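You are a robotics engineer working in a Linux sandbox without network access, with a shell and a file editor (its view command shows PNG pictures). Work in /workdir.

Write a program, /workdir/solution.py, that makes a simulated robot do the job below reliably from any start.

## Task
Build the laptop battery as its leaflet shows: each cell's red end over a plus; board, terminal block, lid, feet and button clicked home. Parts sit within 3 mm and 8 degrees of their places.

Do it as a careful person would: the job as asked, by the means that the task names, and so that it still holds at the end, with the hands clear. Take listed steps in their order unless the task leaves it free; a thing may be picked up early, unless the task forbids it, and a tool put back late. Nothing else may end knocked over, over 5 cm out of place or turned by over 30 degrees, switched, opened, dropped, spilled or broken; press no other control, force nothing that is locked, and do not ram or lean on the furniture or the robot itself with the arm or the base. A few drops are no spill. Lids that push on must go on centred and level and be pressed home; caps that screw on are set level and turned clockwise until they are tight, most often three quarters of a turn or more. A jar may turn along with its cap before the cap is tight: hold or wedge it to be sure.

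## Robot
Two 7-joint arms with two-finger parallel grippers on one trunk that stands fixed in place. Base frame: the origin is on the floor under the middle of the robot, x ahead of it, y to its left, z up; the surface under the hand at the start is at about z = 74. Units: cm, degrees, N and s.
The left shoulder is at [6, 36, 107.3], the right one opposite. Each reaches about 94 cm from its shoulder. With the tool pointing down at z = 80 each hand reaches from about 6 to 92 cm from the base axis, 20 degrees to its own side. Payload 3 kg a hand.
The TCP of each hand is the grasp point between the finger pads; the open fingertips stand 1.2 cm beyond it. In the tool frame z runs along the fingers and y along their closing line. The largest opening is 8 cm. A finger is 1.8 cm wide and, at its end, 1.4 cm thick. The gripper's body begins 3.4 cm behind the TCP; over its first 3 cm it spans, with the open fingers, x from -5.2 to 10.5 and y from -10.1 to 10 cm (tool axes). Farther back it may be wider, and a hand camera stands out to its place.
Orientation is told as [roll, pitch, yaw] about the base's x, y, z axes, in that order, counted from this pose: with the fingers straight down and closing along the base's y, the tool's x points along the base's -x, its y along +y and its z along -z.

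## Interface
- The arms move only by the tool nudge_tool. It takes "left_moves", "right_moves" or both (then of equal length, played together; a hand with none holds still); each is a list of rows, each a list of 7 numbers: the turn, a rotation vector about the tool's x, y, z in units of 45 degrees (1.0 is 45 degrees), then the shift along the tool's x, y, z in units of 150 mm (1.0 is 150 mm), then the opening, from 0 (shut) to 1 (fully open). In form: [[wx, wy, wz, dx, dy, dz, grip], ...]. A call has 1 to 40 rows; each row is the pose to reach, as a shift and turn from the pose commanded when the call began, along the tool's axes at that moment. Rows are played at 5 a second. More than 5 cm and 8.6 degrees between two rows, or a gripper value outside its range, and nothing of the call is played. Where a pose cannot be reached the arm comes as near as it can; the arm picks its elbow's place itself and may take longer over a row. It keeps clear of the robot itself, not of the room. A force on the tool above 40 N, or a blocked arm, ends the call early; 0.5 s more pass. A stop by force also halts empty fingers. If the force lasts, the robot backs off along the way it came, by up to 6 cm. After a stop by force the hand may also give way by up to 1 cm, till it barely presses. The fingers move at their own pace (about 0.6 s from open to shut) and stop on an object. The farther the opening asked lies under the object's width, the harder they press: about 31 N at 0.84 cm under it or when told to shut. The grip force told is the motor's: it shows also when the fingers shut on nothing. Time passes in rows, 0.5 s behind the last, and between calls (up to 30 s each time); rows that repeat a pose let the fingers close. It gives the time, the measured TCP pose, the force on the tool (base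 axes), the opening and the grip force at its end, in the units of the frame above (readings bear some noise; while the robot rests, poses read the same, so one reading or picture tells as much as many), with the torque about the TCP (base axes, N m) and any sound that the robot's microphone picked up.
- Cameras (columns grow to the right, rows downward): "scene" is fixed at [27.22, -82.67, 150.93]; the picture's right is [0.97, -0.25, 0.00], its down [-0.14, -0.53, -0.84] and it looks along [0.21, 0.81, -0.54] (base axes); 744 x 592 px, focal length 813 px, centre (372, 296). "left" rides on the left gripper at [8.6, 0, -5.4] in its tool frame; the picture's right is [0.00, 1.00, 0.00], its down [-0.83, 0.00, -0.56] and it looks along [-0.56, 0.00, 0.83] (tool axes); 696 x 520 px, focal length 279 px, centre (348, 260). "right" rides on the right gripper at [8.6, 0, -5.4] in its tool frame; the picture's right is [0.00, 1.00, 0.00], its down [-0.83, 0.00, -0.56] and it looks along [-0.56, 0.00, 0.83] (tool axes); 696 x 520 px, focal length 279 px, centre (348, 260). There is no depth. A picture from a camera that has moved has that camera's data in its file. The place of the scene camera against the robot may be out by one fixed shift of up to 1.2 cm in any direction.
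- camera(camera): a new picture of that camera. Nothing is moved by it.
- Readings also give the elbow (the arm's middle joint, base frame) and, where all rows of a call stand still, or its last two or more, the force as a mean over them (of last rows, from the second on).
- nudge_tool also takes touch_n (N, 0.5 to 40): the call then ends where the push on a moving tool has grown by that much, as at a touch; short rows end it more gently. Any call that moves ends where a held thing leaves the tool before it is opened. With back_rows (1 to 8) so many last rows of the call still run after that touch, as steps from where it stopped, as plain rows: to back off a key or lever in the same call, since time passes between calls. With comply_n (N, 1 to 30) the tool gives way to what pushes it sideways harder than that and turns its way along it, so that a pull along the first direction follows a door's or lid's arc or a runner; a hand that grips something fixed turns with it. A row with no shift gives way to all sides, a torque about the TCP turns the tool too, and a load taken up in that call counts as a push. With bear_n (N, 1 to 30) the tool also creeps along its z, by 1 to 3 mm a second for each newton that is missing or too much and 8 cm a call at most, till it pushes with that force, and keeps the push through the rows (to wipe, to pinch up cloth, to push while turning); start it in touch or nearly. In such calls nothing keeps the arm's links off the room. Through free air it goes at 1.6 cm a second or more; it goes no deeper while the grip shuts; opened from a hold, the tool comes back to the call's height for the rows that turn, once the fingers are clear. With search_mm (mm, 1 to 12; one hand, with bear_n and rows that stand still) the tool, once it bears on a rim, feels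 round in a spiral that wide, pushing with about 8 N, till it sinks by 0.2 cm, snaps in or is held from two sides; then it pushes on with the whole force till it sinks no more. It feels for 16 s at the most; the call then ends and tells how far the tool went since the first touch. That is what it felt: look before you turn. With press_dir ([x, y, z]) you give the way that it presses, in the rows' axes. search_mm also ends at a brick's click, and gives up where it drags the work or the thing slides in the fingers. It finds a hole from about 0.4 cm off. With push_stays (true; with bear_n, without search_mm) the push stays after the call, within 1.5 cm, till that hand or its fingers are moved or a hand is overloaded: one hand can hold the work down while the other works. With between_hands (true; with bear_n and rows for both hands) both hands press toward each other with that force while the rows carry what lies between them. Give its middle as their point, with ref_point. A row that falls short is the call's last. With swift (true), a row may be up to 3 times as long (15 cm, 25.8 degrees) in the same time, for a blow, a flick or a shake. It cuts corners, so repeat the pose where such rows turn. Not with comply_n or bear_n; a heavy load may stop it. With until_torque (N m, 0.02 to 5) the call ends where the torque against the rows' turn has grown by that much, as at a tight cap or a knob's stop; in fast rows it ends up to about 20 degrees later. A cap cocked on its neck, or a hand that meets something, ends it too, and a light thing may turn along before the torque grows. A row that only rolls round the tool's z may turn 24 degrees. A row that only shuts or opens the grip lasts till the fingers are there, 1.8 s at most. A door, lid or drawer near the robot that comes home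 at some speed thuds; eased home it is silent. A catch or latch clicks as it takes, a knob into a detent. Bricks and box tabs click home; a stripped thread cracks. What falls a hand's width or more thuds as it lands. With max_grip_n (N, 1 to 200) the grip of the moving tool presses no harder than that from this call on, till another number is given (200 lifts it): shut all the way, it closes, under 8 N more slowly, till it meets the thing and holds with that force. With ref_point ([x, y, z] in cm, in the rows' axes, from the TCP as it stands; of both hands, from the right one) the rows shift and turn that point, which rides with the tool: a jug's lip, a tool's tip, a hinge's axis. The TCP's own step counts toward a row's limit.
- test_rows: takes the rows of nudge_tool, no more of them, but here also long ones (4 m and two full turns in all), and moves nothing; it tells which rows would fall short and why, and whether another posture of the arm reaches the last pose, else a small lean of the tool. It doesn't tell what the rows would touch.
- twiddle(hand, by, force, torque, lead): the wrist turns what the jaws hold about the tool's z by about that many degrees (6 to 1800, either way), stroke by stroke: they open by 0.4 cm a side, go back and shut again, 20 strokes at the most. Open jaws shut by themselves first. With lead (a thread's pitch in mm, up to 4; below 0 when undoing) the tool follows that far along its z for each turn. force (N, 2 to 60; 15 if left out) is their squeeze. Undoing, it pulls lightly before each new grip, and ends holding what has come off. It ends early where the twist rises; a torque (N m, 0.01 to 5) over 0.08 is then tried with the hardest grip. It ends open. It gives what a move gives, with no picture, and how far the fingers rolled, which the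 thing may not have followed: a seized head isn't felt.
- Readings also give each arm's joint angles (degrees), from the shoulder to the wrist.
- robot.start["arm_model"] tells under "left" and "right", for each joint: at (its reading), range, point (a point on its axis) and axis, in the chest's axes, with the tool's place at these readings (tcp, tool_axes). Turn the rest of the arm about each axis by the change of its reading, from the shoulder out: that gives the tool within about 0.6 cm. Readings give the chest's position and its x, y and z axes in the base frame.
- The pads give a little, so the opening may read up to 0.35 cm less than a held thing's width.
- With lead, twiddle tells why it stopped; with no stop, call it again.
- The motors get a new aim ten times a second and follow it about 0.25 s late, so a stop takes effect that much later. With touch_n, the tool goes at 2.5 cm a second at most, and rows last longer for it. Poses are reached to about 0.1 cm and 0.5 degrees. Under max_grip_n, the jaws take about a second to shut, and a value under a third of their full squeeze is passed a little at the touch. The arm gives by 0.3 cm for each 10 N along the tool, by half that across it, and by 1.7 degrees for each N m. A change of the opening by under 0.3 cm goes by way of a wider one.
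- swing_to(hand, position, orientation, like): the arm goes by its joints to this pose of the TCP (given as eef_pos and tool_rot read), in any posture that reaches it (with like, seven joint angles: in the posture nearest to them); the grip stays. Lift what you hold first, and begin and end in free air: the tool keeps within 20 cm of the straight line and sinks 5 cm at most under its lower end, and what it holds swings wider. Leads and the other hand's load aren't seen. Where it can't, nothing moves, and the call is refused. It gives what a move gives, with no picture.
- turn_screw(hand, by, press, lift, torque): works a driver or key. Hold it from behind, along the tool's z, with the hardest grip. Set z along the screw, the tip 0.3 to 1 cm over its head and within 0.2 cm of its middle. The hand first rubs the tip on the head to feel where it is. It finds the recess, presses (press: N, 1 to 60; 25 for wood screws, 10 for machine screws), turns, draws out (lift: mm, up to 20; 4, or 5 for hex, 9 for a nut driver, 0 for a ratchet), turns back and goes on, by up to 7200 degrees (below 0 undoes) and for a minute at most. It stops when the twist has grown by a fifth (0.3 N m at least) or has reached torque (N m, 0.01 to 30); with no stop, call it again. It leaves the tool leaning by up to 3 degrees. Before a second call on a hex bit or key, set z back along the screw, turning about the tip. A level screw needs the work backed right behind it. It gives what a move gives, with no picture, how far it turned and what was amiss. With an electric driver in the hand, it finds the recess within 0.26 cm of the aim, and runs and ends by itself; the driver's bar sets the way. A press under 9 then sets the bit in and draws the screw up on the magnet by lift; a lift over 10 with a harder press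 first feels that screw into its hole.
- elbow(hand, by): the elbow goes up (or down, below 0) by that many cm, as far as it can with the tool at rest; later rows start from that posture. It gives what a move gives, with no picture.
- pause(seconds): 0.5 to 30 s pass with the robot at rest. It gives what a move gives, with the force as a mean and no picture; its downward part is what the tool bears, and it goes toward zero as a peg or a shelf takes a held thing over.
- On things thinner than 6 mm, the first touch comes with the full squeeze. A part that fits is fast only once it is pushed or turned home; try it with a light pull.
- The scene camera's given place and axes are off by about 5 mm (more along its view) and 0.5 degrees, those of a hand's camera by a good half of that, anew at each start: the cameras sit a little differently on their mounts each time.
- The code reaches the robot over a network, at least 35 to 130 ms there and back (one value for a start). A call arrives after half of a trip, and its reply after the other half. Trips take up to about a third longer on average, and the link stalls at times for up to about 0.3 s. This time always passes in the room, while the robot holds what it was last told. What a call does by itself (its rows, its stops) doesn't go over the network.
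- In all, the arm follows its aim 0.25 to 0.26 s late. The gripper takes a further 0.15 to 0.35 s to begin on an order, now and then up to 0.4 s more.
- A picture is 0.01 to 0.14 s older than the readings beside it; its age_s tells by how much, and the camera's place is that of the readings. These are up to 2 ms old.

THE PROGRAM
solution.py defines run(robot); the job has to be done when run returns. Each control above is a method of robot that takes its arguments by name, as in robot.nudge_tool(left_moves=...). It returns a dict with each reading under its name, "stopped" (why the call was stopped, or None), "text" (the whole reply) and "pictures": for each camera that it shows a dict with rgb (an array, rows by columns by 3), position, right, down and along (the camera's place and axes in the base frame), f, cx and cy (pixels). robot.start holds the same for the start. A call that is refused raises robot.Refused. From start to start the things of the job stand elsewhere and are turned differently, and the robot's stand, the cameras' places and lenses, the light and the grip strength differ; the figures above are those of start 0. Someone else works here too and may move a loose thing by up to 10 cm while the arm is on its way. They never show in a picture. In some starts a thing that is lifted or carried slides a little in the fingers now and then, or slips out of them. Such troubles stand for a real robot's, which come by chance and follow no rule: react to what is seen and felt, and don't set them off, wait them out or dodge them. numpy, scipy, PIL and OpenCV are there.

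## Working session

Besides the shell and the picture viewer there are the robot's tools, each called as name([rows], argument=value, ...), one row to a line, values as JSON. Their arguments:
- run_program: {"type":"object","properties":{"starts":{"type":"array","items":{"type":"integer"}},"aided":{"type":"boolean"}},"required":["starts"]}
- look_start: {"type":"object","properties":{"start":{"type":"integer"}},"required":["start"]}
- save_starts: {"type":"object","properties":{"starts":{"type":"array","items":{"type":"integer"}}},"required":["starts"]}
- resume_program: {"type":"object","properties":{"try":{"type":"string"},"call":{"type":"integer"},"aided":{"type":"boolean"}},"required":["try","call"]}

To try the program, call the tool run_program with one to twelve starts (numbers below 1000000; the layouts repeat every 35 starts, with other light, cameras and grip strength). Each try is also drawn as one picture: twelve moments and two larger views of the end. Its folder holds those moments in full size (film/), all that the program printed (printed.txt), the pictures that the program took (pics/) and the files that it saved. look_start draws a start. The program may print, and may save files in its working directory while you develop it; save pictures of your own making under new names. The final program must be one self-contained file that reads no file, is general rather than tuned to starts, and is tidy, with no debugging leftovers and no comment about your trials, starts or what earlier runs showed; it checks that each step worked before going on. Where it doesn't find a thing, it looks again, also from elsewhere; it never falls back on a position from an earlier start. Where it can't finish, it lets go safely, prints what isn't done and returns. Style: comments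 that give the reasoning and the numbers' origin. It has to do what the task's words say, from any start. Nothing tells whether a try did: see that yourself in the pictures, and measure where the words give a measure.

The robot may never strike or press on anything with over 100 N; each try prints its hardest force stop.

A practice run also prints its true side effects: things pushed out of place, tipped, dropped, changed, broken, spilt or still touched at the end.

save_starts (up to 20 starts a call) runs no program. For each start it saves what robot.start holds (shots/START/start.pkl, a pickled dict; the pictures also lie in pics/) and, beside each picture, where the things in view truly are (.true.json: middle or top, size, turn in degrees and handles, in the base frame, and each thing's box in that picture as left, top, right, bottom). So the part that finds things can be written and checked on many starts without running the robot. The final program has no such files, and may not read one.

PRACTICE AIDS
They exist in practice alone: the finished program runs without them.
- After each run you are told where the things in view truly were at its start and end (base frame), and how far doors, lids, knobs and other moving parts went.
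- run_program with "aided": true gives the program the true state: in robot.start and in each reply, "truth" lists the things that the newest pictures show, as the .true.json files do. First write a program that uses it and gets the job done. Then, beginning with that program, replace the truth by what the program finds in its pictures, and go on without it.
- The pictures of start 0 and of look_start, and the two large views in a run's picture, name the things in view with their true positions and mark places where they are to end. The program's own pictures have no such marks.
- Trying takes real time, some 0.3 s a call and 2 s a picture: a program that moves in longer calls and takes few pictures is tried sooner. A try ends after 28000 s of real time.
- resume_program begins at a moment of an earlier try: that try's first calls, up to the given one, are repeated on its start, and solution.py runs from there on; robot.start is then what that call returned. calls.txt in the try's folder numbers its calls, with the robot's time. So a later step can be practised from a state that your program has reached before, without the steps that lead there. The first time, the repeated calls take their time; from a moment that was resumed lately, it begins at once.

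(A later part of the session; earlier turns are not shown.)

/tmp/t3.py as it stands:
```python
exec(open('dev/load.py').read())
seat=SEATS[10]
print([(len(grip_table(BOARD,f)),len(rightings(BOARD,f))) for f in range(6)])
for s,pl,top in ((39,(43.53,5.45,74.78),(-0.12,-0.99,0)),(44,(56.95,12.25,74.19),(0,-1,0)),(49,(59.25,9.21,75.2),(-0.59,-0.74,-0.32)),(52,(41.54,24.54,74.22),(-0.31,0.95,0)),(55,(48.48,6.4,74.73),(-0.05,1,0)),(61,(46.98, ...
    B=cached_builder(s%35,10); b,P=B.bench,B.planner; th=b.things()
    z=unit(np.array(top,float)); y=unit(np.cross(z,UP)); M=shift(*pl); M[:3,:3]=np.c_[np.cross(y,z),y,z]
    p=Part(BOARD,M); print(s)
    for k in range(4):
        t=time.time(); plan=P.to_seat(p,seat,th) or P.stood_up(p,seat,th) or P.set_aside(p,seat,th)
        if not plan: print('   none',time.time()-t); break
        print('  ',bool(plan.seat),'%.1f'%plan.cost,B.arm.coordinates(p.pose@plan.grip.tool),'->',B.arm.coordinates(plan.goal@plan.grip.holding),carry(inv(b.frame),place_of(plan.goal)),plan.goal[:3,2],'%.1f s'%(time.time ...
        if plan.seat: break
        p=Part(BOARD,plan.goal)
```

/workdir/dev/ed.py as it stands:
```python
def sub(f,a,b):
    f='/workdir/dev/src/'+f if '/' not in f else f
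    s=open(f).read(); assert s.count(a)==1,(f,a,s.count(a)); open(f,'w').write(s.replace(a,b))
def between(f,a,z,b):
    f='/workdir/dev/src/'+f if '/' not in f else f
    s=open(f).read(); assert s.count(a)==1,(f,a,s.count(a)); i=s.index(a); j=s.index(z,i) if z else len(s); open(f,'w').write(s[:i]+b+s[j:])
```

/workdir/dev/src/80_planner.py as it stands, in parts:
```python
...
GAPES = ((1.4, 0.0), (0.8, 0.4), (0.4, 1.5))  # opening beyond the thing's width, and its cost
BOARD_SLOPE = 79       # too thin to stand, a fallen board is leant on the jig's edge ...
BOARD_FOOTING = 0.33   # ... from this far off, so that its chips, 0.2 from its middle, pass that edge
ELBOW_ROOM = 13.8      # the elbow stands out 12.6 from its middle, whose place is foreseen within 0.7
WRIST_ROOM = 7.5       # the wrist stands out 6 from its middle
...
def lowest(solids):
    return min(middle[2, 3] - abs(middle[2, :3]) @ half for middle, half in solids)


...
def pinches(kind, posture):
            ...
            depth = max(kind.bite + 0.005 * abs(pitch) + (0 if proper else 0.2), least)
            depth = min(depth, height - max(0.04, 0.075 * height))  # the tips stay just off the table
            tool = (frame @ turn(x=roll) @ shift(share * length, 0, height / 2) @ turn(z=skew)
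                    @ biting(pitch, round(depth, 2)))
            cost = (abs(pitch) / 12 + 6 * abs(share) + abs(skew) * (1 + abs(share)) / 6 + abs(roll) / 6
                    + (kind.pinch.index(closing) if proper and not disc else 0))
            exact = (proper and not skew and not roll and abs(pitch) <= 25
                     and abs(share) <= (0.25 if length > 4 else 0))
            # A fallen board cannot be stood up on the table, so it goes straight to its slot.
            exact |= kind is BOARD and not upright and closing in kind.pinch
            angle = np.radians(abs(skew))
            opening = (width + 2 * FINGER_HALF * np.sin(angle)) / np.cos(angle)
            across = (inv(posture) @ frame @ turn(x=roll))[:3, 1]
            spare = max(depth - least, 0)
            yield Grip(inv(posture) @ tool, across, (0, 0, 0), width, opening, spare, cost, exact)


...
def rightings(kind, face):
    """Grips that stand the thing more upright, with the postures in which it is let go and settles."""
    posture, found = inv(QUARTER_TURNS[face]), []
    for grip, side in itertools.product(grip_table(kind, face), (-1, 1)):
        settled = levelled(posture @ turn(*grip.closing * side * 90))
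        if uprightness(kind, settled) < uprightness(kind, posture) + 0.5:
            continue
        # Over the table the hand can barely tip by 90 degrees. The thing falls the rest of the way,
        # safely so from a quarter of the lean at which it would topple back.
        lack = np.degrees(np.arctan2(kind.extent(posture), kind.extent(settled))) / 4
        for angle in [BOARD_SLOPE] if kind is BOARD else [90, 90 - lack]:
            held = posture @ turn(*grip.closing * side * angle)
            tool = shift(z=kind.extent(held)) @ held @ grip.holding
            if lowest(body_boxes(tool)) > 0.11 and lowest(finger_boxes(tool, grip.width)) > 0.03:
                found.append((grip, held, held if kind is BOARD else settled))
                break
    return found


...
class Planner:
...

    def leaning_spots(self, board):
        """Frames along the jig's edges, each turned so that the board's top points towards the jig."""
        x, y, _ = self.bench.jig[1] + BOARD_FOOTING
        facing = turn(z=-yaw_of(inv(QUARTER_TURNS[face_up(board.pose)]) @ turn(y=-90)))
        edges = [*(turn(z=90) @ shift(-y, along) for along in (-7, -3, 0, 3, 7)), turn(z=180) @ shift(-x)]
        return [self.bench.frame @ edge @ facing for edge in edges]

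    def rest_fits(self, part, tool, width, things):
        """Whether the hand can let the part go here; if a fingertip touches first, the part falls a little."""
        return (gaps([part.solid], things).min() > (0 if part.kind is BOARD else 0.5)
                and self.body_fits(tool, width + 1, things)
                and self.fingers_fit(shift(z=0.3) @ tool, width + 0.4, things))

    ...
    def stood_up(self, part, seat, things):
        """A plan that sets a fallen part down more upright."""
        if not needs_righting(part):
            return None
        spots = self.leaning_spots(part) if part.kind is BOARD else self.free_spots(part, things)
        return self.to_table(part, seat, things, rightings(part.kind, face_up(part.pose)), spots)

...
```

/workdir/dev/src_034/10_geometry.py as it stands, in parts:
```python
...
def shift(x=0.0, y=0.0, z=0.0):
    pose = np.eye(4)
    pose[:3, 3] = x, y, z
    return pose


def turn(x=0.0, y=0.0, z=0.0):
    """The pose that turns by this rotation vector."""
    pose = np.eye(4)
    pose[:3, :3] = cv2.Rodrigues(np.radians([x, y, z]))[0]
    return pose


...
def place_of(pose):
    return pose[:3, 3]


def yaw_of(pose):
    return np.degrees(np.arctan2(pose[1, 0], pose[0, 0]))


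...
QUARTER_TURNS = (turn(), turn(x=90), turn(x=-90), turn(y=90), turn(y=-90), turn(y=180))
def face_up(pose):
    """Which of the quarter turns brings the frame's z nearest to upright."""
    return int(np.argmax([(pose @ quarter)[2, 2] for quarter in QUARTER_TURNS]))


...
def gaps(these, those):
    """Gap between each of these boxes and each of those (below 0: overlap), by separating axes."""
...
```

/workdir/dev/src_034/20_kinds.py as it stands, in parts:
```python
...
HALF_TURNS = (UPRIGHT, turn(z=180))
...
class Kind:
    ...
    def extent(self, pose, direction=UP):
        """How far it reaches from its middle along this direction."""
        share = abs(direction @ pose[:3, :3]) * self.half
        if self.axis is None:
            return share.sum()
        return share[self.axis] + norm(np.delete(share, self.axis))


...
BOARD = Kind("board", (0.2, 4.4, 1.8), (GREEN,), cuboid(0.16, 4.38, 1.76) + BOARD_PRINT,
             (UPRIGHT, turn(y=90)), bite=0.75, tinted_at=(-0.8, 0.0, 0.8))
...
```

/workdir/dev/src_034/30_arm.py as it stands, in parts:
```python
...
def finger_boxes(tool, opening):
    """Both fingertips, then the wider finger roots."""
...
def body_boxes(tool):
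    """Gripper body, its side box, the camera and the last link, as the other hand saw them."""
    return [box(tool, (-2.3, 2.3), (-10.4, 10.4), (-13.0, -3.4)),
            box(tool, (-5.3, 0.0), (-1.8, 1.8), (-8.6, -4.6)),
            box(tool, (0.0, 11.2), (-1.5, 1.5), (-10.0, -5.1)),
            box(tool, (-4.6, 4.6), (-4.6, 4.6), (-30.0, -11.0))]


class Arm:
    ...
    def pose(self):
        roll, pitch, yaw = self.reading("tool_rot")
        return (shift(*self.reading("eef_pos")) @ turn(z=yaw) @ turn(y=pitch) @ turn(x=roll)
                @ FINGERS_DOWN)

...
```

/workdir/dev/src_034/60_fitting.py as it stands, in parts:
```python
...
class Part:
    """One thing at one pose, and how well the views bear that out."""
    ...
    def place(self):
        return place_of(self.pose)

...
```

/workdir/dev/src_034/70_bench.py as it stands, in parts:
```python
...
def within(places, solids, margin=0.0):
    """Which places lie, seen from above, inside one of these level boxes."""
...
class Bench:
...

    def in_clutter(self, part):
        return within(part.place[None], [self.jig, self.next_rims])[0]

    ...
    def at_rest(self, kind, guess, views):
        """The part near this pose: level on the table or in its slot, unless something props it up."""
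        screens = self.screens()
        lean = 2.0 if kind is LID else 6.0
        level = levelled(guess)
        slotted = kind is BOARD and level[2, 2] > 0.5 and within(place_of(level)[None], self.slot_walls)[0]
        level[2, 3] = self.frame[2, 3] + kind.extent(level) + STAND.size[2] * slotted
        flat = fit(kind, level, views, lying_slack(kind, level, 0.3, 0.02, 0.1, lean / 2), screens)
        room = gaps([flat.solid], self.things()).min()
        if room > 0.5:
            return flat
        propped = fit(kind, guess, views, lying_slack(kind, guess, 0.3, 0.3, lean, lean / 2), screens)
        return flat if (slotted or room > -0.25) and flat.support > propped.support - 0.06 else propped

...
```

run_program(starts=[38,44,47,52,57,61], aided=true)

```text
start 38: the program ran to its end; ended at 593 s after 381 calls; force stops 1, the hardest at 40 N; side effects: none; picture: runs/037_start38/film.png
truly, at the start (base frame, cm): battery cell middle [59.7, 33.8, 75.1], turned -74.0 degrees; battery cell middle [47.7, 20.5, 74.9], turned 125.0 degrees; battery cell middle [64.4, 49.4, 74.9], turned 157.0 degrees; battery cell middle [81.3, 30.0, 74.9], turned 170.0 degrees; battery cell middle [84.8, 49.9, 74.9], turned -108.0 degrees; battery cell middle [75.1, 41.1, 75.4], turned -54.0 degrees; contact plate middle [59.3, 5.2, 74.9], turned 120.0 degrees; contact plate middle [49.8, 30.9, 74.9], turned -179.0 degrees; contact plate middle [55.0, 48.4, 74.9], turned 32.0 degrees; contact plate middle [82.1, -10.5, 74.9], turned 79.0 degrees; protection board middle [56.2, 10.5, 75.4], turned -90.0 degrees; terminal block middle [61.7, -0.8, 75.2], turned -14.0 degrees; battery lid middle [81.6, 12.4, 74.9], turned -98.0 degrees; battery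 foot middle [48.1, 10.9, 74.5], turned -14.0 degrees; battery foot middle [48.1, 0.4, 74.5], turned -135.0 degrees; release button middle [60.3, -7.1, 74.6], turned -56.0 degrees
truly, at the end (base frame, cm): battery cell middle [59.7, 33.8, 75.1], turned -74.0 degrees; battery cell middle [47.7, 20.5, 74.9], turned 125.0 degrees; battery cell middle [81.3, 30.0, 74.9], turned 170.0 degrees; battery cell middle [84.8, 49.9, 74.9], turned -108.0 degrees; battery cell middle [75.1, 41.1, 75.4], turned -54.0 degrees; contact plate middle [59.3, 5.2, 74.9], turned 120.0 degrees; contact plate middle [49.8, 30.9, 74.9], turned -179.0 degrees; contact plate middle [82.1, -10.5, 74.9], turned 79.0 degrees; protection board middle [53.2, -8.9, 74.2], turned -119.0 degrees; terminal block middle [61.7, -0.8, 75.2], turned -14.0 degrees; battery lid middle [81.6, 12.4, 74.9], turned -98.0 degrees; battery foot middle [48.1, 10.9, 74.5], turned -14.0 degrees; battery foot middle [48.1, 0.4, 74.5], turned -135.0 degrees; release button middle [60.3, -7.1, 74.6], turned -56.0 degrees; slotted stand middle [56.2, 18.5, 74.6], turned -90.0 degrees; cell rest middle [68.2, 40.0, 74.3], turned -90.0 degrees
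drop 1 52
Looking again, as the board is not in the fingers.
drop 2 239
Looking again, as the board is not in the fingers.
FAILED
The battery is built.

start 44: the program ran to its end; ended at 470 s after 274 calls; force stops 4, the hardest at 40 N; side effects: none; picture: runs/037_start44/film.png
truly, at the start (base frame, cm): battery cell middle [42.4, 25.9, 74.9], turned 66.0 degrees; battery cell middle [73.3, 34.6, 74.9], turned 161.0 degrees; battery cell middle [48.6, 42.5, 74.9], turned 154.0 degrees; battery cell middle [49.1, 54.0, 74.9], turned -13.0 degrees; battery cell middle [85.8, 45.0, 74.9], turned 148.0 degrees; battery cell middle [65.5, 44.8, 75.3], turned -160.0 degrees; contact plate middle [56.0, 8.6, 74.9], turned -31.0 degrees; contact plate middle [48.2, 35.4, 74.9], turned 148.0 degrees; contact plate middle [69.7, 47.9, 75.3], turned 89.0 degrees; contact plate middle [60.0, -4.6, 74.9], turned -125.0 degrees; protection board middle [51.2, 15.5, 75.4], turned -90.0 degrees; terminal block middle [55.1, 0.8, 75.2], turned -137.0 degrees; battery lid middle [77.9, 14.6, 74.9], turned -86.0 degrees; battery foot middle [71.1, 28.2, 74.5], turned -54.0 degrees; battery foot middle [65.3, -5.9, 74.5], turned 23.0 degrees; release button middle [46.0, 8.3, 74.6], turned -44.0 degrees
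truly, at the end (base frame, cm): battery cell middle [42.4, 25.9, 74.9], turned 66.0 degrees; battery cell middle [73.3, 34.6, 74.9], turned 161.0 degrees; battery cell middle [48.6, 42.5, 74.9], turned 154.0 degrees; battery cell middle [49.1, 54.0, 74.9], turned -13.0 degrees; battery cell middle [85.8, 45.0, 74.9], turned 148.0 degrees; battery cell middle [65.5, 44.8, 75.3], turned -160.0 degrees; contact plate middle [56.0, 8.6, 74.9], turned -31.0 degrees; contact plate middle [48.2, 35.4, 74.9], turned 148.0 degrees; contact plate middle [69.7, 47.9, 75.3], turned 89.0 degrees; contact plate middle [60.0, -4.6, 74.9], turned -125.0 degrees; protection board middle [48.3, 11.5, 74.2], turned -83.0 degrees; terminal block middle [55.1, 0.8, 75.2], turned -137.0 degrees; battery lid middle [77.9, 14.6, 74.9], turned -86.0 degrees; battery foot middle [71.1, 28.2, 74.5], turned -54.0 degrees; battery foot middle [65.3, -5.9, 74.5], turned 23.0 degrees; release button middle [46.0, 8.3, 74.6], turned -44.0 degrees
drop 1 56
Looking again, as the board does not slide.
Looking again, as the board does not slide.
Looking again, as the board does not slide.
Looking again, as the board does not slide.
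FAILED
The battery is built.

start 47: the program ran to its end; ended at 556 s after 366 calls; force stops 0; side effects: none; picture: runs/037_start47/film.png
truly, at the start (base frame, cm): battery cell middle [59.5, 54.7, 74.9], turned 38.0 degrees; battery cell middle [45.3, 38.6, 74.9], turned -14.0 degrees; battery cell middle [63.3, 38.5, 75.1], turned -32.0 degrees; battery cell middle [50.0, 53.4, 74.9], turned 35.0 degrees; battery cell middle [67.9, 56.2, 74.9], turned 163.0 degrees; battery cell middle [74.8, 50.5, 75.1], turned 82.0 degrees; contact plate middle [49.6, 3.1, 74.9], turned -132.0 degrees; contact plate middle [75.8, 27.9, 74.9], turned -68.0 degrees; contact plate middle [75.2, 41.0, 74.7], turned -29.0 degrees; contact plate middle [51.0, 8.9, 74.9], turned -134.0 degrees; protection board middle [51.8, 16.1, 75.4], turned -88.0 degrees; terminal block middle [43.2, 30.5, 75.2], turned 128.0 degrees; battery lid middle [74.4, 8.3, 74.9], turned 82.0 degrees; battery foot middle [50.9, -6.2, 74.5], turned -120.0 degrees; battery foot middle [57.8, 35.1, 74.5], turned 9.0 degrees; release button middle [60.0, -4.8, 74.6], turned -136.0 degrees
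truly, at the end (base frame, cm): battery cell middle [59.5, 54.7, 74.9], turned 38.0 degrees; battery cell middle [45.3, 38.6, 74.9], turned -14.0 degrees; battery cell middle [63.3, 38.5, 75.1], turned -32.0 degrees; battery cell middle [50.0, 53.4, 74.9], turned 35.0 degrees; battery cell middle [67.9, 56.2, 74.9], turned 163.0 degrees; battery cell middle [74.8, 50.5, 75.1], turned 82.0 degrees; contact plate middle [49.6, 3.1, 74.9], turned -132.0 degrees; contact plate middle [75.8, 27.9, 74.9], turned -68.0 degrees; contact plate middle [75.2, 41.0, 74.7], turned -29.0 degrees; contact plate middle [51.0, 8.9, 74.9], turned -134.0 degrees; protection board middle [63.6, 4.4, 74.6], turned 90.0 degrees; terminal block middle [43.2, 30.5, 75.2], turned 128.0 degrees; battery lid middle [74.4, 8.3, 74.9], turned 82.0 degrees; battery foot middle [50.9, -6.2, 74.5], turned -120.0 degrees; battery foot middle [57.8, 35.1, 74.5], turned 9.0 degrees; release button middle [60.0, -4.8, 74.6], turned -136.0 degrees
drop 1 53
Looking again, as the board is no longer where it was.
Looking again, as the board is not in the fingers.
FAILED
The battery is built.

start 52: the program ran to its end; ended at 493 s after 318 calls; force stops 0; side effects: none; picture: runs/037_start52/film.png
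truly, at the start (base frame, cm): battery cell middle [51.0, 71.8, 74.9], turned -169.0 degrees; battery cell middle [41.3, 53.8, 75.1], turned 132.0 degrees; battery cell middle [35.1, 60.5, 75.2], turned 6.0 degrees; battery cell middle [61.5, 70.0, 74.9], turned -53.0 degrees; battery cell middle [37.6, 67.9, 74.9], turned 11.0 degrees; battery cell middle [61.7, 57.8, 75.2], turned 35.0 degrees; contact plate middle [51.9, 54.8, 74.6], turned 90.0 degrees; contact plate middle [35.4, 17.5, 74.9], turned 160.0 degrees; contact plate middle [46.1, 13.0, 74.9], turned -57.0 degrees; contact plate middle [39.5, 12.5, 74.9], turned -151.0 degrees; protection board middle [39.0, 28.7, 75.4], turned -90.0 degrees; terminal block middle [30.1, 30.6, 75.2], turned 77.0 degrees; battery lid middle [59.5, 33.5, 74.9], turned 79.0 degrees; battery foot middle [44.0, 17.2, 74.5], turned 157.0 degrees; battery foot middle [53.3, 17.0, 74.5], turned -115.0 degrees; release button middle [31.9, 24.9, 74.6], turned 110.0 degrees
truly, at the end (base frame, cm): battery cell middle [51.0, 71.8, 74.9], turned -169.0 degrees; battery cell middle [41.3, 53.8, 75.1], turned 132.0 degrees; battery cell middle [35.1, 60.5, 75.2], turned 6.0 degrees; battery cell middle [61.5, 70.0, 74.9], turned -53.0 degrees; battery cell middle [37.6, 67.9, 74.9], turned 11.0 degrees; battery cell middle [61.7, 57.8, 75.2], turned 35.0 degrees; contact plate middle [51.9, 54.8, 74.6], turned 90.0 degrees; contact plate middle [35.4, 17.5, 74.9], turned 160.0 degrees; contact plate middle [46.1, 13.0, 74.9], turned -57.0 degrees; contact plate middle [39.5, 12.5, 74.9], turned -151.0 degrees; protection board middle [48.7, 19.5, 74.6], turned 90.0 degrees; battery lid middle [59.5, 33.5, 74.9], turned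 79.0 degrees; battery foot middle [43.6, 17.2, 74.5], turned 148.0 degrees; battery foot middle [53.3, 17.0, 74.5], turned -114.0 degrees; battery shell middle [48.7, 35.5, 75.4], turned -90.0 degrees; cell rest middle [48.2, 60.0, 74.3], turned -90.0 degrees
drop 1 52
Looking again, as the fingertips did not come down on the board.
Looking again, as the board is no longer where it was.
Looking again, as the board is no longer where it was.
FAILED
The battery is built.

start 57: the program ran to its end; ended at 534 s after 340 calls; force stops 0; side effects: none; picture: runs/037_start57/film.png
truly, at the start (base frame, cm): battery cell middle [43.8, 42.6, 74.9], turned -156.0 degrees; battery cell middle [66.1, 53.5, 74.9], turned -51.0 degrees; battery cell middle [82.6, 44.0, 74.9], turned 77.0 degrees; battery cell middle [51.6, 37.0, 75.2], turned 48.0 degrees; battery cell middle [86.1, 54.2, 74.9], turned -51.0 degrees; battery cell middle [47.0, 52.3, 74.9], turned -126.0 degrees; contact plate middle [57.8, 17.6, 74.9], turned -168.0 degrees; contact plate middle [51.5, -1.9, 74.9], turned -131.0 degrees; contact plate middle [60.0, 44.0, 75.5], turned 58.0 degrees; contact plate middle [62.6, 0.0, 74.9], turned -112.0 degrees; protection board middle [50.4, 9.5, 75.4], turned -88.0 degrees; terminal block middle [48.9, -9.8, 75.2], turned 37.0 degrees; battery lid middle [78.0, 19.5, 74.9], turned -100.0 degrees; battery foot middle [43.4, 21.4, 74.5], turned -85.0 degrees; battery foot middle [50.3, 4.5, 74.5], turned -83.0 degrees; release button middle [46.0, 32.3, 74.6], turned -92.0 degrees
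truly, at the end (base frame, cm): battery cell middle [43.8, 42.6, 74.9], turned -156.0 degrees; battery cell middle [66.1, 53.5, 74.9], turned -51.0 degrees; battery cell middle [82.6, 44.0, 74.9], turned 77.0 degrees; battery cell middle [51.6, 37.0, 75.2], turned 48.0 degrees; battery cell middle [86.1, 54.2, 74.9], turned -51.0 degrees; battery cell middle [47.0, 52.3, 74.9], turned -126.0 degrees; contact plate middle [57.8, 17.6, 74.9], turned -168.0 degrees; contact plate middle [51.5, -1.9, 74.9], turned -131.0 degrees; contact plate middle [60.0, 44.0, 75.5], turned 58.0 degrees; contact plate middle [62.6, 0.0, 74.9], turned -112.0 degrees; protection board middle [63.8, 4.6, 74.7], turned 90.0 degrees; terminal block middle [48.9, -9.8, 75.2], turned 37.0 degrees; battery lid middle [78.0, 19.5, 74.9], turned -100.0 degrees; battery foot middle [50.3, 4.5, 74.5], turned -83.0 degrees; release button middle [46.0, 32.3, 74.6], turned -92.0 degrees; cell rest middle [62.6, 42.6, 74.3], turned -90.0 degrees
drop 1 53
Looking again, as the board is no longer where it was.
Looking again, as the board is no longer where it was.
FAILED
The battery is built.

start 61: the program ran to its end; ended at 523 s after 352 calls; force stops 0; side effects: none; picture: runs/037_start61/film.png
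truly, at the start (base frame, cm): battery cell middle [43.3, 38.8, 75.2], turned 26.0 degrees; battery cell middle [50.6, 50.0, 74.9], turned 145.0 degrees; battery cell middle [56.6, 43.6, 75.2], turned -88.0 degrees; battery cell middle [38.1, 19.9, 74.9], turned 108.0 degrees; battery cell middle [74.1, 36.5, 74.9], turned 64.0 degrees; battery cell middle [66.8, 42.9, 75.3], turned 82.0 degrees; contact plate middle [40.3, 29.9, 74.9], turned -86.0 degrees; contact plate middle [45.4, 2.8, 74.9], turned -62.0 degrees; contact plate middle [47.6, 32.0, 74.9], turned -86.0 degrees; contact plate middle [56.9, -4.6, 74.9], turned -16.0 degrees; protection board middle [46.2, 10.5, 75.4], turned -90.0 degrees; terminal block middle [64.3, -7.9, 75.2], turned 63.0 degrees; battery lid middle [73.2, 14.1, 74.9], turned -92.0 degrees; battery foot middle [52.1, 25.5, 74.5], turned 30.0 degrees; battery foot middle [73.1, -8.8, 74.5], turned 19.0 degrees; release button middle [51.3, -2.1, 74.6], turned -3.0 degrees
truly, at the end (base frame, cm): battery cell middle [43.3, 38.8, 75.2], turned 26.0 degrees; battery cell middle [50.6, 50.0, 74.9], turned 145.0 degrees; battery cell middle [56.6, 43.6, 75.2], turned -88.0 degrees; battery cell middle [38.1, 19.9, 74.9], turned 108.0 degrees; battery cell middle [74.1, 36.5, 74.9], turned 64.0 degrees; battery cell middle [66.8, 42.9, 75.3], turned 82.0 degrees; contact plate middle [40.3, 29.9, 74.9], turned -86.0 degrees; contact plate middle [45.4, 2.8, 74.9], turned -62.0 degrees; contact plate middle [47.6, 32.0, 74.9], turned -86.0 degrees; contact plate middle [56.9, -4.6, 74.9], turned -16.0 degrees; protection board middle [58.8, -0.8, 74.5], turned -90.0 degrees; terminal block middle [64.3, -7.9, 75.2], turned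 63.0 degrees; battery lid middle [73.2, 14.1, 74.9], turned -92.0 degrees; battery foot middle [52.1, 25.5, 74.5], turned 30.0 degrees; battery foot middle [73.1, -8.8, 74.5], turned 19.0 degrees; release button middle [51.3, -2.1, 74.6], turned -3.0 degrees
drop 1 60
Looking again, as the board is no longer where it was.
Looking again, as the board is no longer where it was.
FAILED
The battery is built.
```

```bash
cd /workdir && for s in 38 44 47 52 57 61; do echo == $s; ./bl 037 $s 16; done
```

```text
== 38
INJECT board 0.85
EX [66.86 5.34 76.18] 0.49 [66.87 5.33 76.14] [-0.08 -1. 0.01] 0.55
EX [68.93 5.29 76.01] 0.26 [66.84 5.35 76.15] [-0.07 -1. 0.03] 0.59
PL False 4.65 [ 66.96 4.95 77.56 -5.32 50.03 0 -96.56] 4.4
HELD board [-0.73 -0.02 1.18] [-0.03 0.03 0.09 0.17 0.31 -0.1 ] 0.62 wide [-0.1 0.03 0.06 0.14 3.06 -0.08
EX [63.68 12.5 74.9 ] 0.0 [63.2 12.5 74.22] [ 1. -0.01 0 ] 0.52
PL False 0.58 [62.99 12.5 75.5 0.02 6.94 0 -0.29] 4.4
PRINT  the board is not in the fingers.
EX [48.98 20.19 74.91] 0.47
EX [63.31 13.1 74.21] 0.5 [63.25 13.1 74.24] [1. 0.02 0 ] 0.52
PL False 0.58 [63.05 13.1 75.52 0.03 6.95 0 0.96] 4.4
HELD board [-0.38 -0.02 1.06] [-0.02 0.02 0.01 0.33 1.28 -0.27] 0.68 wide [-0.02 0.02 0.01 0.32 1.23 -0.2
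EX [53.18 -8.99 74.26] 0.0 [53.23 -8.98 74.22] [-0.49 -0.87 0 ] 0.61
PL False 4.25 [ 53.04 -9.32 75.64 0.06 50.99 0 -119.5 ] 4.4
HELD board [-0.75 -0.02 1.05] [-0.02 0.02 -0.02 0.08 -0.59 -0.06] 0.74 wide [-0.01 0.02 -0.01 0.08 -1.29 
EX [63.81 12.47 74.95] 0.0 [63.74 12.49 74.7 ] [ 0.71 0 0.71] 0.54
== 44
INJECT board 0.42
EX [55.76 12.54 74.16] 0.61 [55.77 12.51 74.17] [ 0.04 -1. 0 ] 0.66
PL False 6 [ 55.77 12.51 75.5 0 0. 0 -90. ] 0.0
EX [54.61 12.35 74.21] 0.6 [54.58 12.36 74.21] [ 0.04 -1. 0 ] 0.67
PL False 6 [ 54.58 12.36 75.54 0 0 0 -90. ] 0.0
EX [52.98 12.23 74.19] 0.59 [52.96 12.23 74.2 ] [ 0.07 -1. 0 ] 0.64
PL False 6 [ 52.96 12.23 75.53 0 0 0. -90. ] 0.0
EX [51.84 12. 74.2 ] 0.59 [51.86 11.99 74.21] [ 0.07 -1. 0 ] 0.65
PL False 6 [ 51.86 11.99 75.54 0 0 0 -90. ] 0.0
EX [50.16 11.85 74.17] 0.61 [50.15 11.84 74.19] [ 0.09 -1. 0 ] 0.67
PL False 6 [50.15 11.84 75.52 0 0 0 0. ] 0.0
EX [48.97 11.81 74.15] 0.54 [48.99 11.82 74.21] [ 0.12 -0.99 0 ] 0.67
PL False 6 [48.99 11.82 75.54 0 0. 0 0. ] 0.0
PRINT  the board does not slide.
EX [49.04 11.78 74.19] 0.61 [49.05 11.79 74.21] [ 0.12 -0.99 0 ] 0.67
PL False 6 [ 49.05 11.79 75.54 0 0 0 -60. ] 0.0
== 47
INJECT board 0.47
EX [56.89 13.12 74.19] 0.65 [56.89 13.11 74.2 ] [ 0.02 -1. 0 ] 0.71
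PL False 0.0 [56.89 13.11 75.38 0 -0.03 0 1.31] 1.8
HELD board [ 0.02 -0.02 0.95] [-0.02 0.01 0.11 -0.52 -0.36 0.09] 0.63 wide [-0.06 0 0.14 -0.56 -0.55 0.11
EX [57.11 -0.77 74.29] 0.0 [57.13 -0.79 74.22] [-0.49 -0.87 0 ] 0.72
PL False 5.58 [ 56.94 -1.13 75.68 -0.01 -31.01 0 60.85] 4.4
HELD board [ 0.37 0 1.27] [ 0.04 0.03 0.03 0.94 -1.19 -0.72] 0.61 wide [ 0.06 0.03 0.02 1.03 -0.51 -0.77]
EX [63.62 4.63 74.97] 0.0 [63.61 4.6 74.69] [0 0.71 0.7 ] 0.58
PL False 4.08 [ 63.6 3.85 76.01 0.27 13.7 0 -89.99] 4.4
HELD board [0.46 0 1.37] [ 0.11 0 -0.06 0.15 -5.04 -0.11] 0.45 wide [ 0.12 0 -0.06 0.14 -5.15 -0.1 ] 0.46
EX [63.69 4.51 74.96] 0.0 [63.71 4.07 74.2 ] [-0.02 1. 0 ] 0.54
PL False 0.58 [ 63.71 3.86 75.48 0.01 -7.02 0 -89.02] 4.4
PRINT  the board is no longer where it was.
EX [63.7 4.06 74.17] 0.63 [63.7 4.05 74.22] [-0.02 1. 0 ] 0.6
PL False 2.48 [ 63.7 3.81 75.5 0 7.01 0 -89.03] 4.4
HELD board [ 0.11 -0.01 1.1 ] [-0.02 0 0.04 -0.8 -0.26 0.56] 0.79 wide [-0.03 0 0.05 -0.81 -0.34 0.58] 0.
== 52
INJECT board 0.69
EX [43.48 25.68 74.88] 0.57 [43.49 25.66 74.92] [-0.11 -0.99 0 ] 0.58
PL False 0.0 [43.32 25.67 76.09 0.21 -8.48 0 -6.08] 1.8
HELD board [-0.06 -0.01 0.95] [-0.01 0.01 0.06 -0.01 1.13 0.06] 0.65 wide [-0.04 0.01 0.09 -0.04 0.85 0.0
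EX [52.69 9.51 74.31] 0.0 [52.63 9.49 74.2 ] [-0.91 -0.42 0 ] 0.57
PL False 4.08 [ 52.27 9.33 75.66 0 -31.03 0 24.55] 4.4
HELD board [ 0.31 -0.01 1.3 ] [-0.07 0 0.05 -0.12 3.49 0.1 ] 0.34 wide [-0.29 0.01 -0.19 0.24 2.08 -0.14]
EX [48.73 19.56 74.97] 0.0 [48.76 19.59 74.66] [0 0.71 0.71] 0.57
PL False 10 [ 48.76 19.59 76.79 0 0 0. -90. ] 0.0
PRINT  the fingertips did not come down on the board.
PL False 10 [48.52 19.48 77.05 0 25. 0 30. ] 0.0
PRINT  the board is no longer where it was.
EX [48.79 19.22 74.48] 0.63 [48.79 19.21 74.44] [0 0.89 0.45] 0.6
PL False 0.58 [ 48.79 18.81 75.67 -0.06 33.89 0 -89.92] 4.4
HELD board [-0.21 0.01 1.17] [ 0.01 -0.01 0.03 -0.14 -1.36 0.09] 0.77 wide [0 -0.01 0.03 -0.14 -1.39 0.08
EX [48.18 6.43 74.2 ] 0.0 [48.19 6.42 74.2 ] [0 1. -0.] 0.64
== 57
INJECT board 0.42
EX [55.68 8.7 74.4 ] 0.57 [55.69 8.7 74.36] [ 0.03 -1. 0 ] 0.66
PL False 0.0 [55.81 8.7 75.54 -0.16 6.25 0 1.82] 1.8
HELD board [0 -0.03 0.97] [ 0.03 0.02 0.04 -0.1 -1.11 0.03] 0.57 wide [ 0.02 0.02 0.05 -0.11 -1.17 0 ] 0.
EX [58.84 -7.02 74.28] 0.0 [58.85 -6.99 74.17] [-0.53 0.85 0 ] 0.65
PL False 4.08 [ 58.64 -6.66 75.64 -0.01 -30.99 0 -58.08] 4.4
HELD board [ 0.32 0 1.31] [ 0.04 0.03 0.03 0.84 -1.51 -0.51] 0.85 wide [0 0.03 0.06 0.86 -0.46 -0.52] 0.8
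EX [63.8 4.64 74.94] 0.0 [63.83 4.49 74.66] [0 0.76 0.65] 0.64
PL False 4.08 [ 63.83 3.83 76.03 0.12 9.61 0 -89.83] 4.4
HELD board [ 0.49 -0.01 1.26] [ 0.16 -0.02 -0.1 -1.09 -8.45 0.67] 0.86 wide [-0.03 -0.02 0.11 -0.92 -0.23
EX [63.75 4.66 74.92] 0.0 [63.82 4.11 74.17] [0 1. -0.] 0.49
PL False 0.58 [ 63.82 3.9 75.45 0.04 -7.04 0 -89.85] 4.4
PRINT  the board is no longer where it was.
EX [63.81 4.08 74.17] 0.57 [63.8 4.11 74.15] [-0.01 1. 0 ] 0.51
PL False 2.08 [ 63.8 3.87 75.44 0.04 7. 0 -89.62] 4.4
HELD board [ 0.15 -0.01 1.11] [-0.02 0.02 0.09 0.69 -0.06 -0.43] 0.74 wide [-0.04 0.02 0.1 0.66 -0.12 -0.
== 61
INJECT board 0.47
EX [50.34 8.15 74.46] 0.57 [50.33 8.2 74.49] [-0.41 0.81 0.42] 0.55
PL False 6.06 [ 50.45 7.97 76.04 0.15 -6.46 0 -62.94] 4.4
HELD board [0.45 0.01 1.42] [ 0.01 -0.01 0.01 -0.06 0.1 0.06] 0.53 wide [-0.02 -0.01 0.03 -0.05 0.06 0.04
EX [58.83 -0.39 74.98] 0.0 [58.8 -0.88 74.21] [ 0 1. -0.] 0.45
PL False 0.58 [ 58.8 -1.09 75.49 0.03 -7.05 0 -90.26] 4.4
HELD board [0.43 0.01 0.99] [ 0.03 0 0.07 0.37 -2.3 -0.25] 0.35 wide [ 0.05 0 0.27 0.27 11.7 -0.31] 0.27
EX [ 50.69 -11.92 74.32] 0.0 [ 50.68 -11.9 74.2 ] [-0.01 1. 0 ] 0.6
PL False 4.08 [ 50.68 -11.51 75.67 0.03 -31.01 0 -89.68] 4.4
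HELD board [0.41 0.01 1.35] [ 0.07 -0.01 -0.09 -0.07 -5.14 0.05] 0.41 wide [ 0.01 -0.01 -0.04 -0.06 -5.74
EX [58.72 -0.35 74.93] 0.0 [58.65 -0.53 74.66] [0 0.78 0.63] 0.56
PL False 4.08 [ 58.66 -1.14 76.04 -0.02 7.76 0 -89.73] 4.4
HELD board [0.48 0.01 1.24] [ 0.16 0.02 -0.05 1.3 -7.81 -0.8 ] 0.83 wide [ 0.13 0.03 -0.04 1.28 -7.81 -0.
EX [58.78 -0.4 75.02] 0.0 [58.84 -0.9 74.17] [ 0.01 1. 0 ] 0.43
PL False 0.58 [ 58.83 -1.11 75.45 0.04 -7.03 0 -90.78] 4.4
PRINT  the board is no longer where it was.
```

```bash
cd /workdir && python - <<'E'
exec(open('dev/ed.py').read())
between('80_planner.py',"BOARD_SLOPE = 79","ELBOW_ROOM =","""SLOT_LEAN = 8          # a slot's play lets the board in with this lean, which keeps the camera off the stand
""")
sub('80_planner.py',"""        for angle in [BOARD_SLOPE] if kind is BOARD else [90, 90 - lack]:
            held = posture @ turn(*grip.closing * side * angle)
            tool = shift(z=kind.extent(held)) @ held @ grip.holding
            if lowest(body_boxes(tool)) > 0.11 and lowest(finger_boxes(tool, grip.width)) > 0.03:
                found.append((grip, held, held if kind is BOARD else settled))
""","""        # The board goes into a slot, whose rim then lies 0.3 above its foot and the table 0.85 below.
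        angles, rim, table = ([90 - SLOT_LEAN], 0.3, -0.85) if kind is BOARD else ([90, 90 - lack], 0, 0)
        for angle in angles:
            held = posture @ turn(*grip.closing * side * angle)
            tool = shift(z=kind.extent(held)) @ held @ grip.holding
            if lowest(body_boxes(tool)) > table + 0.11 and lowest(finger_boxes(tool, grip.width)) > rim + 0.03:
                found.append((grip, held, settled))
""")
sub('80_planner.py',"""            # A fallen board cannot be stood up on the table, so it goes straight to its slot.
            exact |= kind is BOARD and not upright and closing in kind.pinch
""","")
between('80_planner.py',"    def leaning_spots(","    def rest_fits(",'''    def slot_spots(self, board):
        """Frames halfway down the stand's slots, as far aside as the leaning board's middle is from its foot."""
        facing = turn(z=-yaw_of(inv(QUARTER_TURNS[face_up(board.pose)]) @ turn(y=-90)))
        return [slot @ side @ shift(0.1, 0, -0.55) @ facing for slot in self.bench.slots for side in HALF_TURNS]

''')
sub('80_planner.py',"""        return (gaps([part.solid], things).min() > (0 if part.kind is BOARD else 0.5)
""","""        return ((self.bench.slotted(part) or gaps([part.solid], things).min() > 0.5)
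""")
sub('80_planner.py',"self.leaning_spots(part)","self.slot_spots(part)")
sub('70_bench.py',"""        slotted = kind is BOARD and level[2, 2] > 0.5 and within(place_of(level)[None], self.slot_walls)[0]
""","""        slotted = self.slotted(Part(kind, level))
""")
sub('70_bench.py',"""    def in_clutter(self, part):""","""    def slotted(self, part):
        return part.kind is BOARD and part.pose[2, 2] > 0.5 and within(part.place[None], self.slot_walls)[0]

    def in_clutter(self, part):""")
E
sed -i 's/p=Part(BOARD,plan.goal)/p=Part(BOARD,levelled(plan.goal))/' /tmp/t3.py; OMP_NUM_THREADS=1 python /tmp/t3.py; ./mk /tmp/bt.py
```

```text
[(1872, 0), (1872, 122), (1872, 122), (1872, 4), (1872, 4), (1872, 560)]
39
   False 0.5 [  43.53    5.45   76.02   -0.      0.      0.   -186.91] -> [  43.57   -6.3    75.3    -0.     -0.      0.   -186.91] [21.85 -5.14  0.1 ] [-0.12 -0.99  0.  ] 0.1 s
   False 5.8 [ 43.47  -7.13  75.48   0.    51.     0.   -96.91] -> [ 38.13  25.5   76.74   0.   -31.     0.   -90.44] [ -8.67 -10.58   1.76] [-0.   -0.14  0.99] 0.0 s
   True 0.3 [ 38.12  24.21  77.1   -0.     0.     0.   -90.44] -> [ 48.71   5.19  77.35  -0.     0.     0.   -89.97] [10.36  0.    2.  ] [0. 0. 1.] 0.0 s
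44
   False 0.0 [  56.95   12.25   75.37   -0.     -0.      0.   -180.  ] -> [ 57.17  -6.9   75.27  -0.     0.     0.   -90.  ] [27.46 -6.53  0.1 ] [ 1. -0.  0.] 0.1 s
   False 5.3 [  57.92   -6.9    75.56    0.    -31.      0.   -180.  ] -> [ 51.16  26.27  76.7   -0.    51.     0.   -90.04] [ -7.06 -12.53   1.76] [0.   0.14 0.99] 0.0 s
   True 0.3 [ 51.16  27.62  77.14   0.    -0.     0.   -90.04] -> [ 63.7   10.2   77.38   0.     0.     0.   -90.  ] [10.36 -0.    2.  ] [0. 0. 1.] 0.0 s
49
   False 1.3 [  58.57    9.27   76.38  -18.68   -0.      0.   -218.57] -> [  58.35   -2.98   75.27   -0.     -0.      0.   -128.57] [23.06 -5.02  0.1 ] [ 0.78 -0.62  0.  ] 0.2 s
   False 5.3 [  59.3    -3.     75.5     0.    -31.      0.   -218.57] -> [ 51.35  14.98  76.64  -0.    51.     0.   -95.76] [  4.2  -12.23   1.76] [0.01 0.14 0.99] 0.0 s
   True 0.3 [ 51.48  16.32  77.08  -0.    -0.     0.   -95.76] -> [ 63.72  10.17  77.32   0.     0.     0.   -89.98] [10.36  0.    2.  ] [0. 0. 1.] 0.0 s
52
   False 4.8 [39.46 23.86 75.5  -0.    7.    0.   18.07] -> [ 45.87  14.46  75.35  -0.     7.     0.   -71.93] [23.18 -2.11  0.1 ] [0.95 0.31 0.  ] 0.8 s
   False 5.3 [  47.26   12.61   75.54    0.    -31.      0.   -161.93] -> [ 39.    35.46  76.68  -0.    51.     0.   -90.52] [-1.23 -9.69  1.76] [0.   0.14 0.99] 0.0 s
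   True 0.3 [ 39.02  36.81  77.12   0.    -0.     0.   -90.52] -> [ 48.69  25.19  77.36  -0.    -0.     0.   -90.12] [10.36  0.    2.  ] [0. 0. 1.] 0.0 s
55
   False 0.0 [ 48.48   6.4   75.91  -0.    -0.     0.   -87.14] -> [ 56.63  -6.    75.24   0.     0.     0.   -57.14] [21.55 -2.12  0.1 ] [-0.54  0.84  0.  ] 0.1 s
   False 5.3 [ 56.23  -5.36  75.53   0.   -31.     0.   -57.14] -> [ 46.59  22.64  76.67  -0.    51.     0.   -91.01] [ -8.45 -12.08   1.76] [0.   0.14 0.99] 0.0 s
   True 0.3 [ 46.61  23.99  77.11   0.    -0.     0.   -91.01] -> [ 58.73   5.2   77.35   0.     0.     0.   -89.87] [10.36  0.    2.  ] [0. 0. 1.] 0.0 s
61
   False 0.0 [ 46.98   8.97  75.9   -0.    -0.     0.   -91.15] -> [ 52.11  -9.11  75.28   0.    -0.     0.   -91.15] [24.64 -6.61  0.1 ] [0.02 1.   0.  ] 0.1 s
   False 5.3 [ 52.13  -8.35  75.57  -0.   -31.     0.   -91.15] -> [ 46.17  21.26  76.71   0.    51.     0.   -90.01] [ -7.07 -12.55   1.76] [0.   0.14 0.99] 0.0 s
   True 0.3 [ 46.17  22.6   77.15   0.    -0.     0.   -90.01] -> [ 58.72   5.18  77.39   0.     0.     0.   -89.97] [10.36  0.    2.  ] [0. 0. 1.] 0.0 s
41
   False 5.8 [ 62.37   4.6   77.56  -0.    51.     0.   -91.72] -> [ 53.99  26.8   76.73   0.   -31.     0.   -91.88] [-9.96 -9.76  1.76] [-0.   -0.14  0.99] 0.0 s
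   True 0.3 [ 53.95  25.51  77.1   -0.     0.     0.   -91.88] -> [ 63.7    5.18  77.34   0.     0.     0.   -90.04] [10.36  0.    2.  ] [0. 0. 1.] 0.0 s
```

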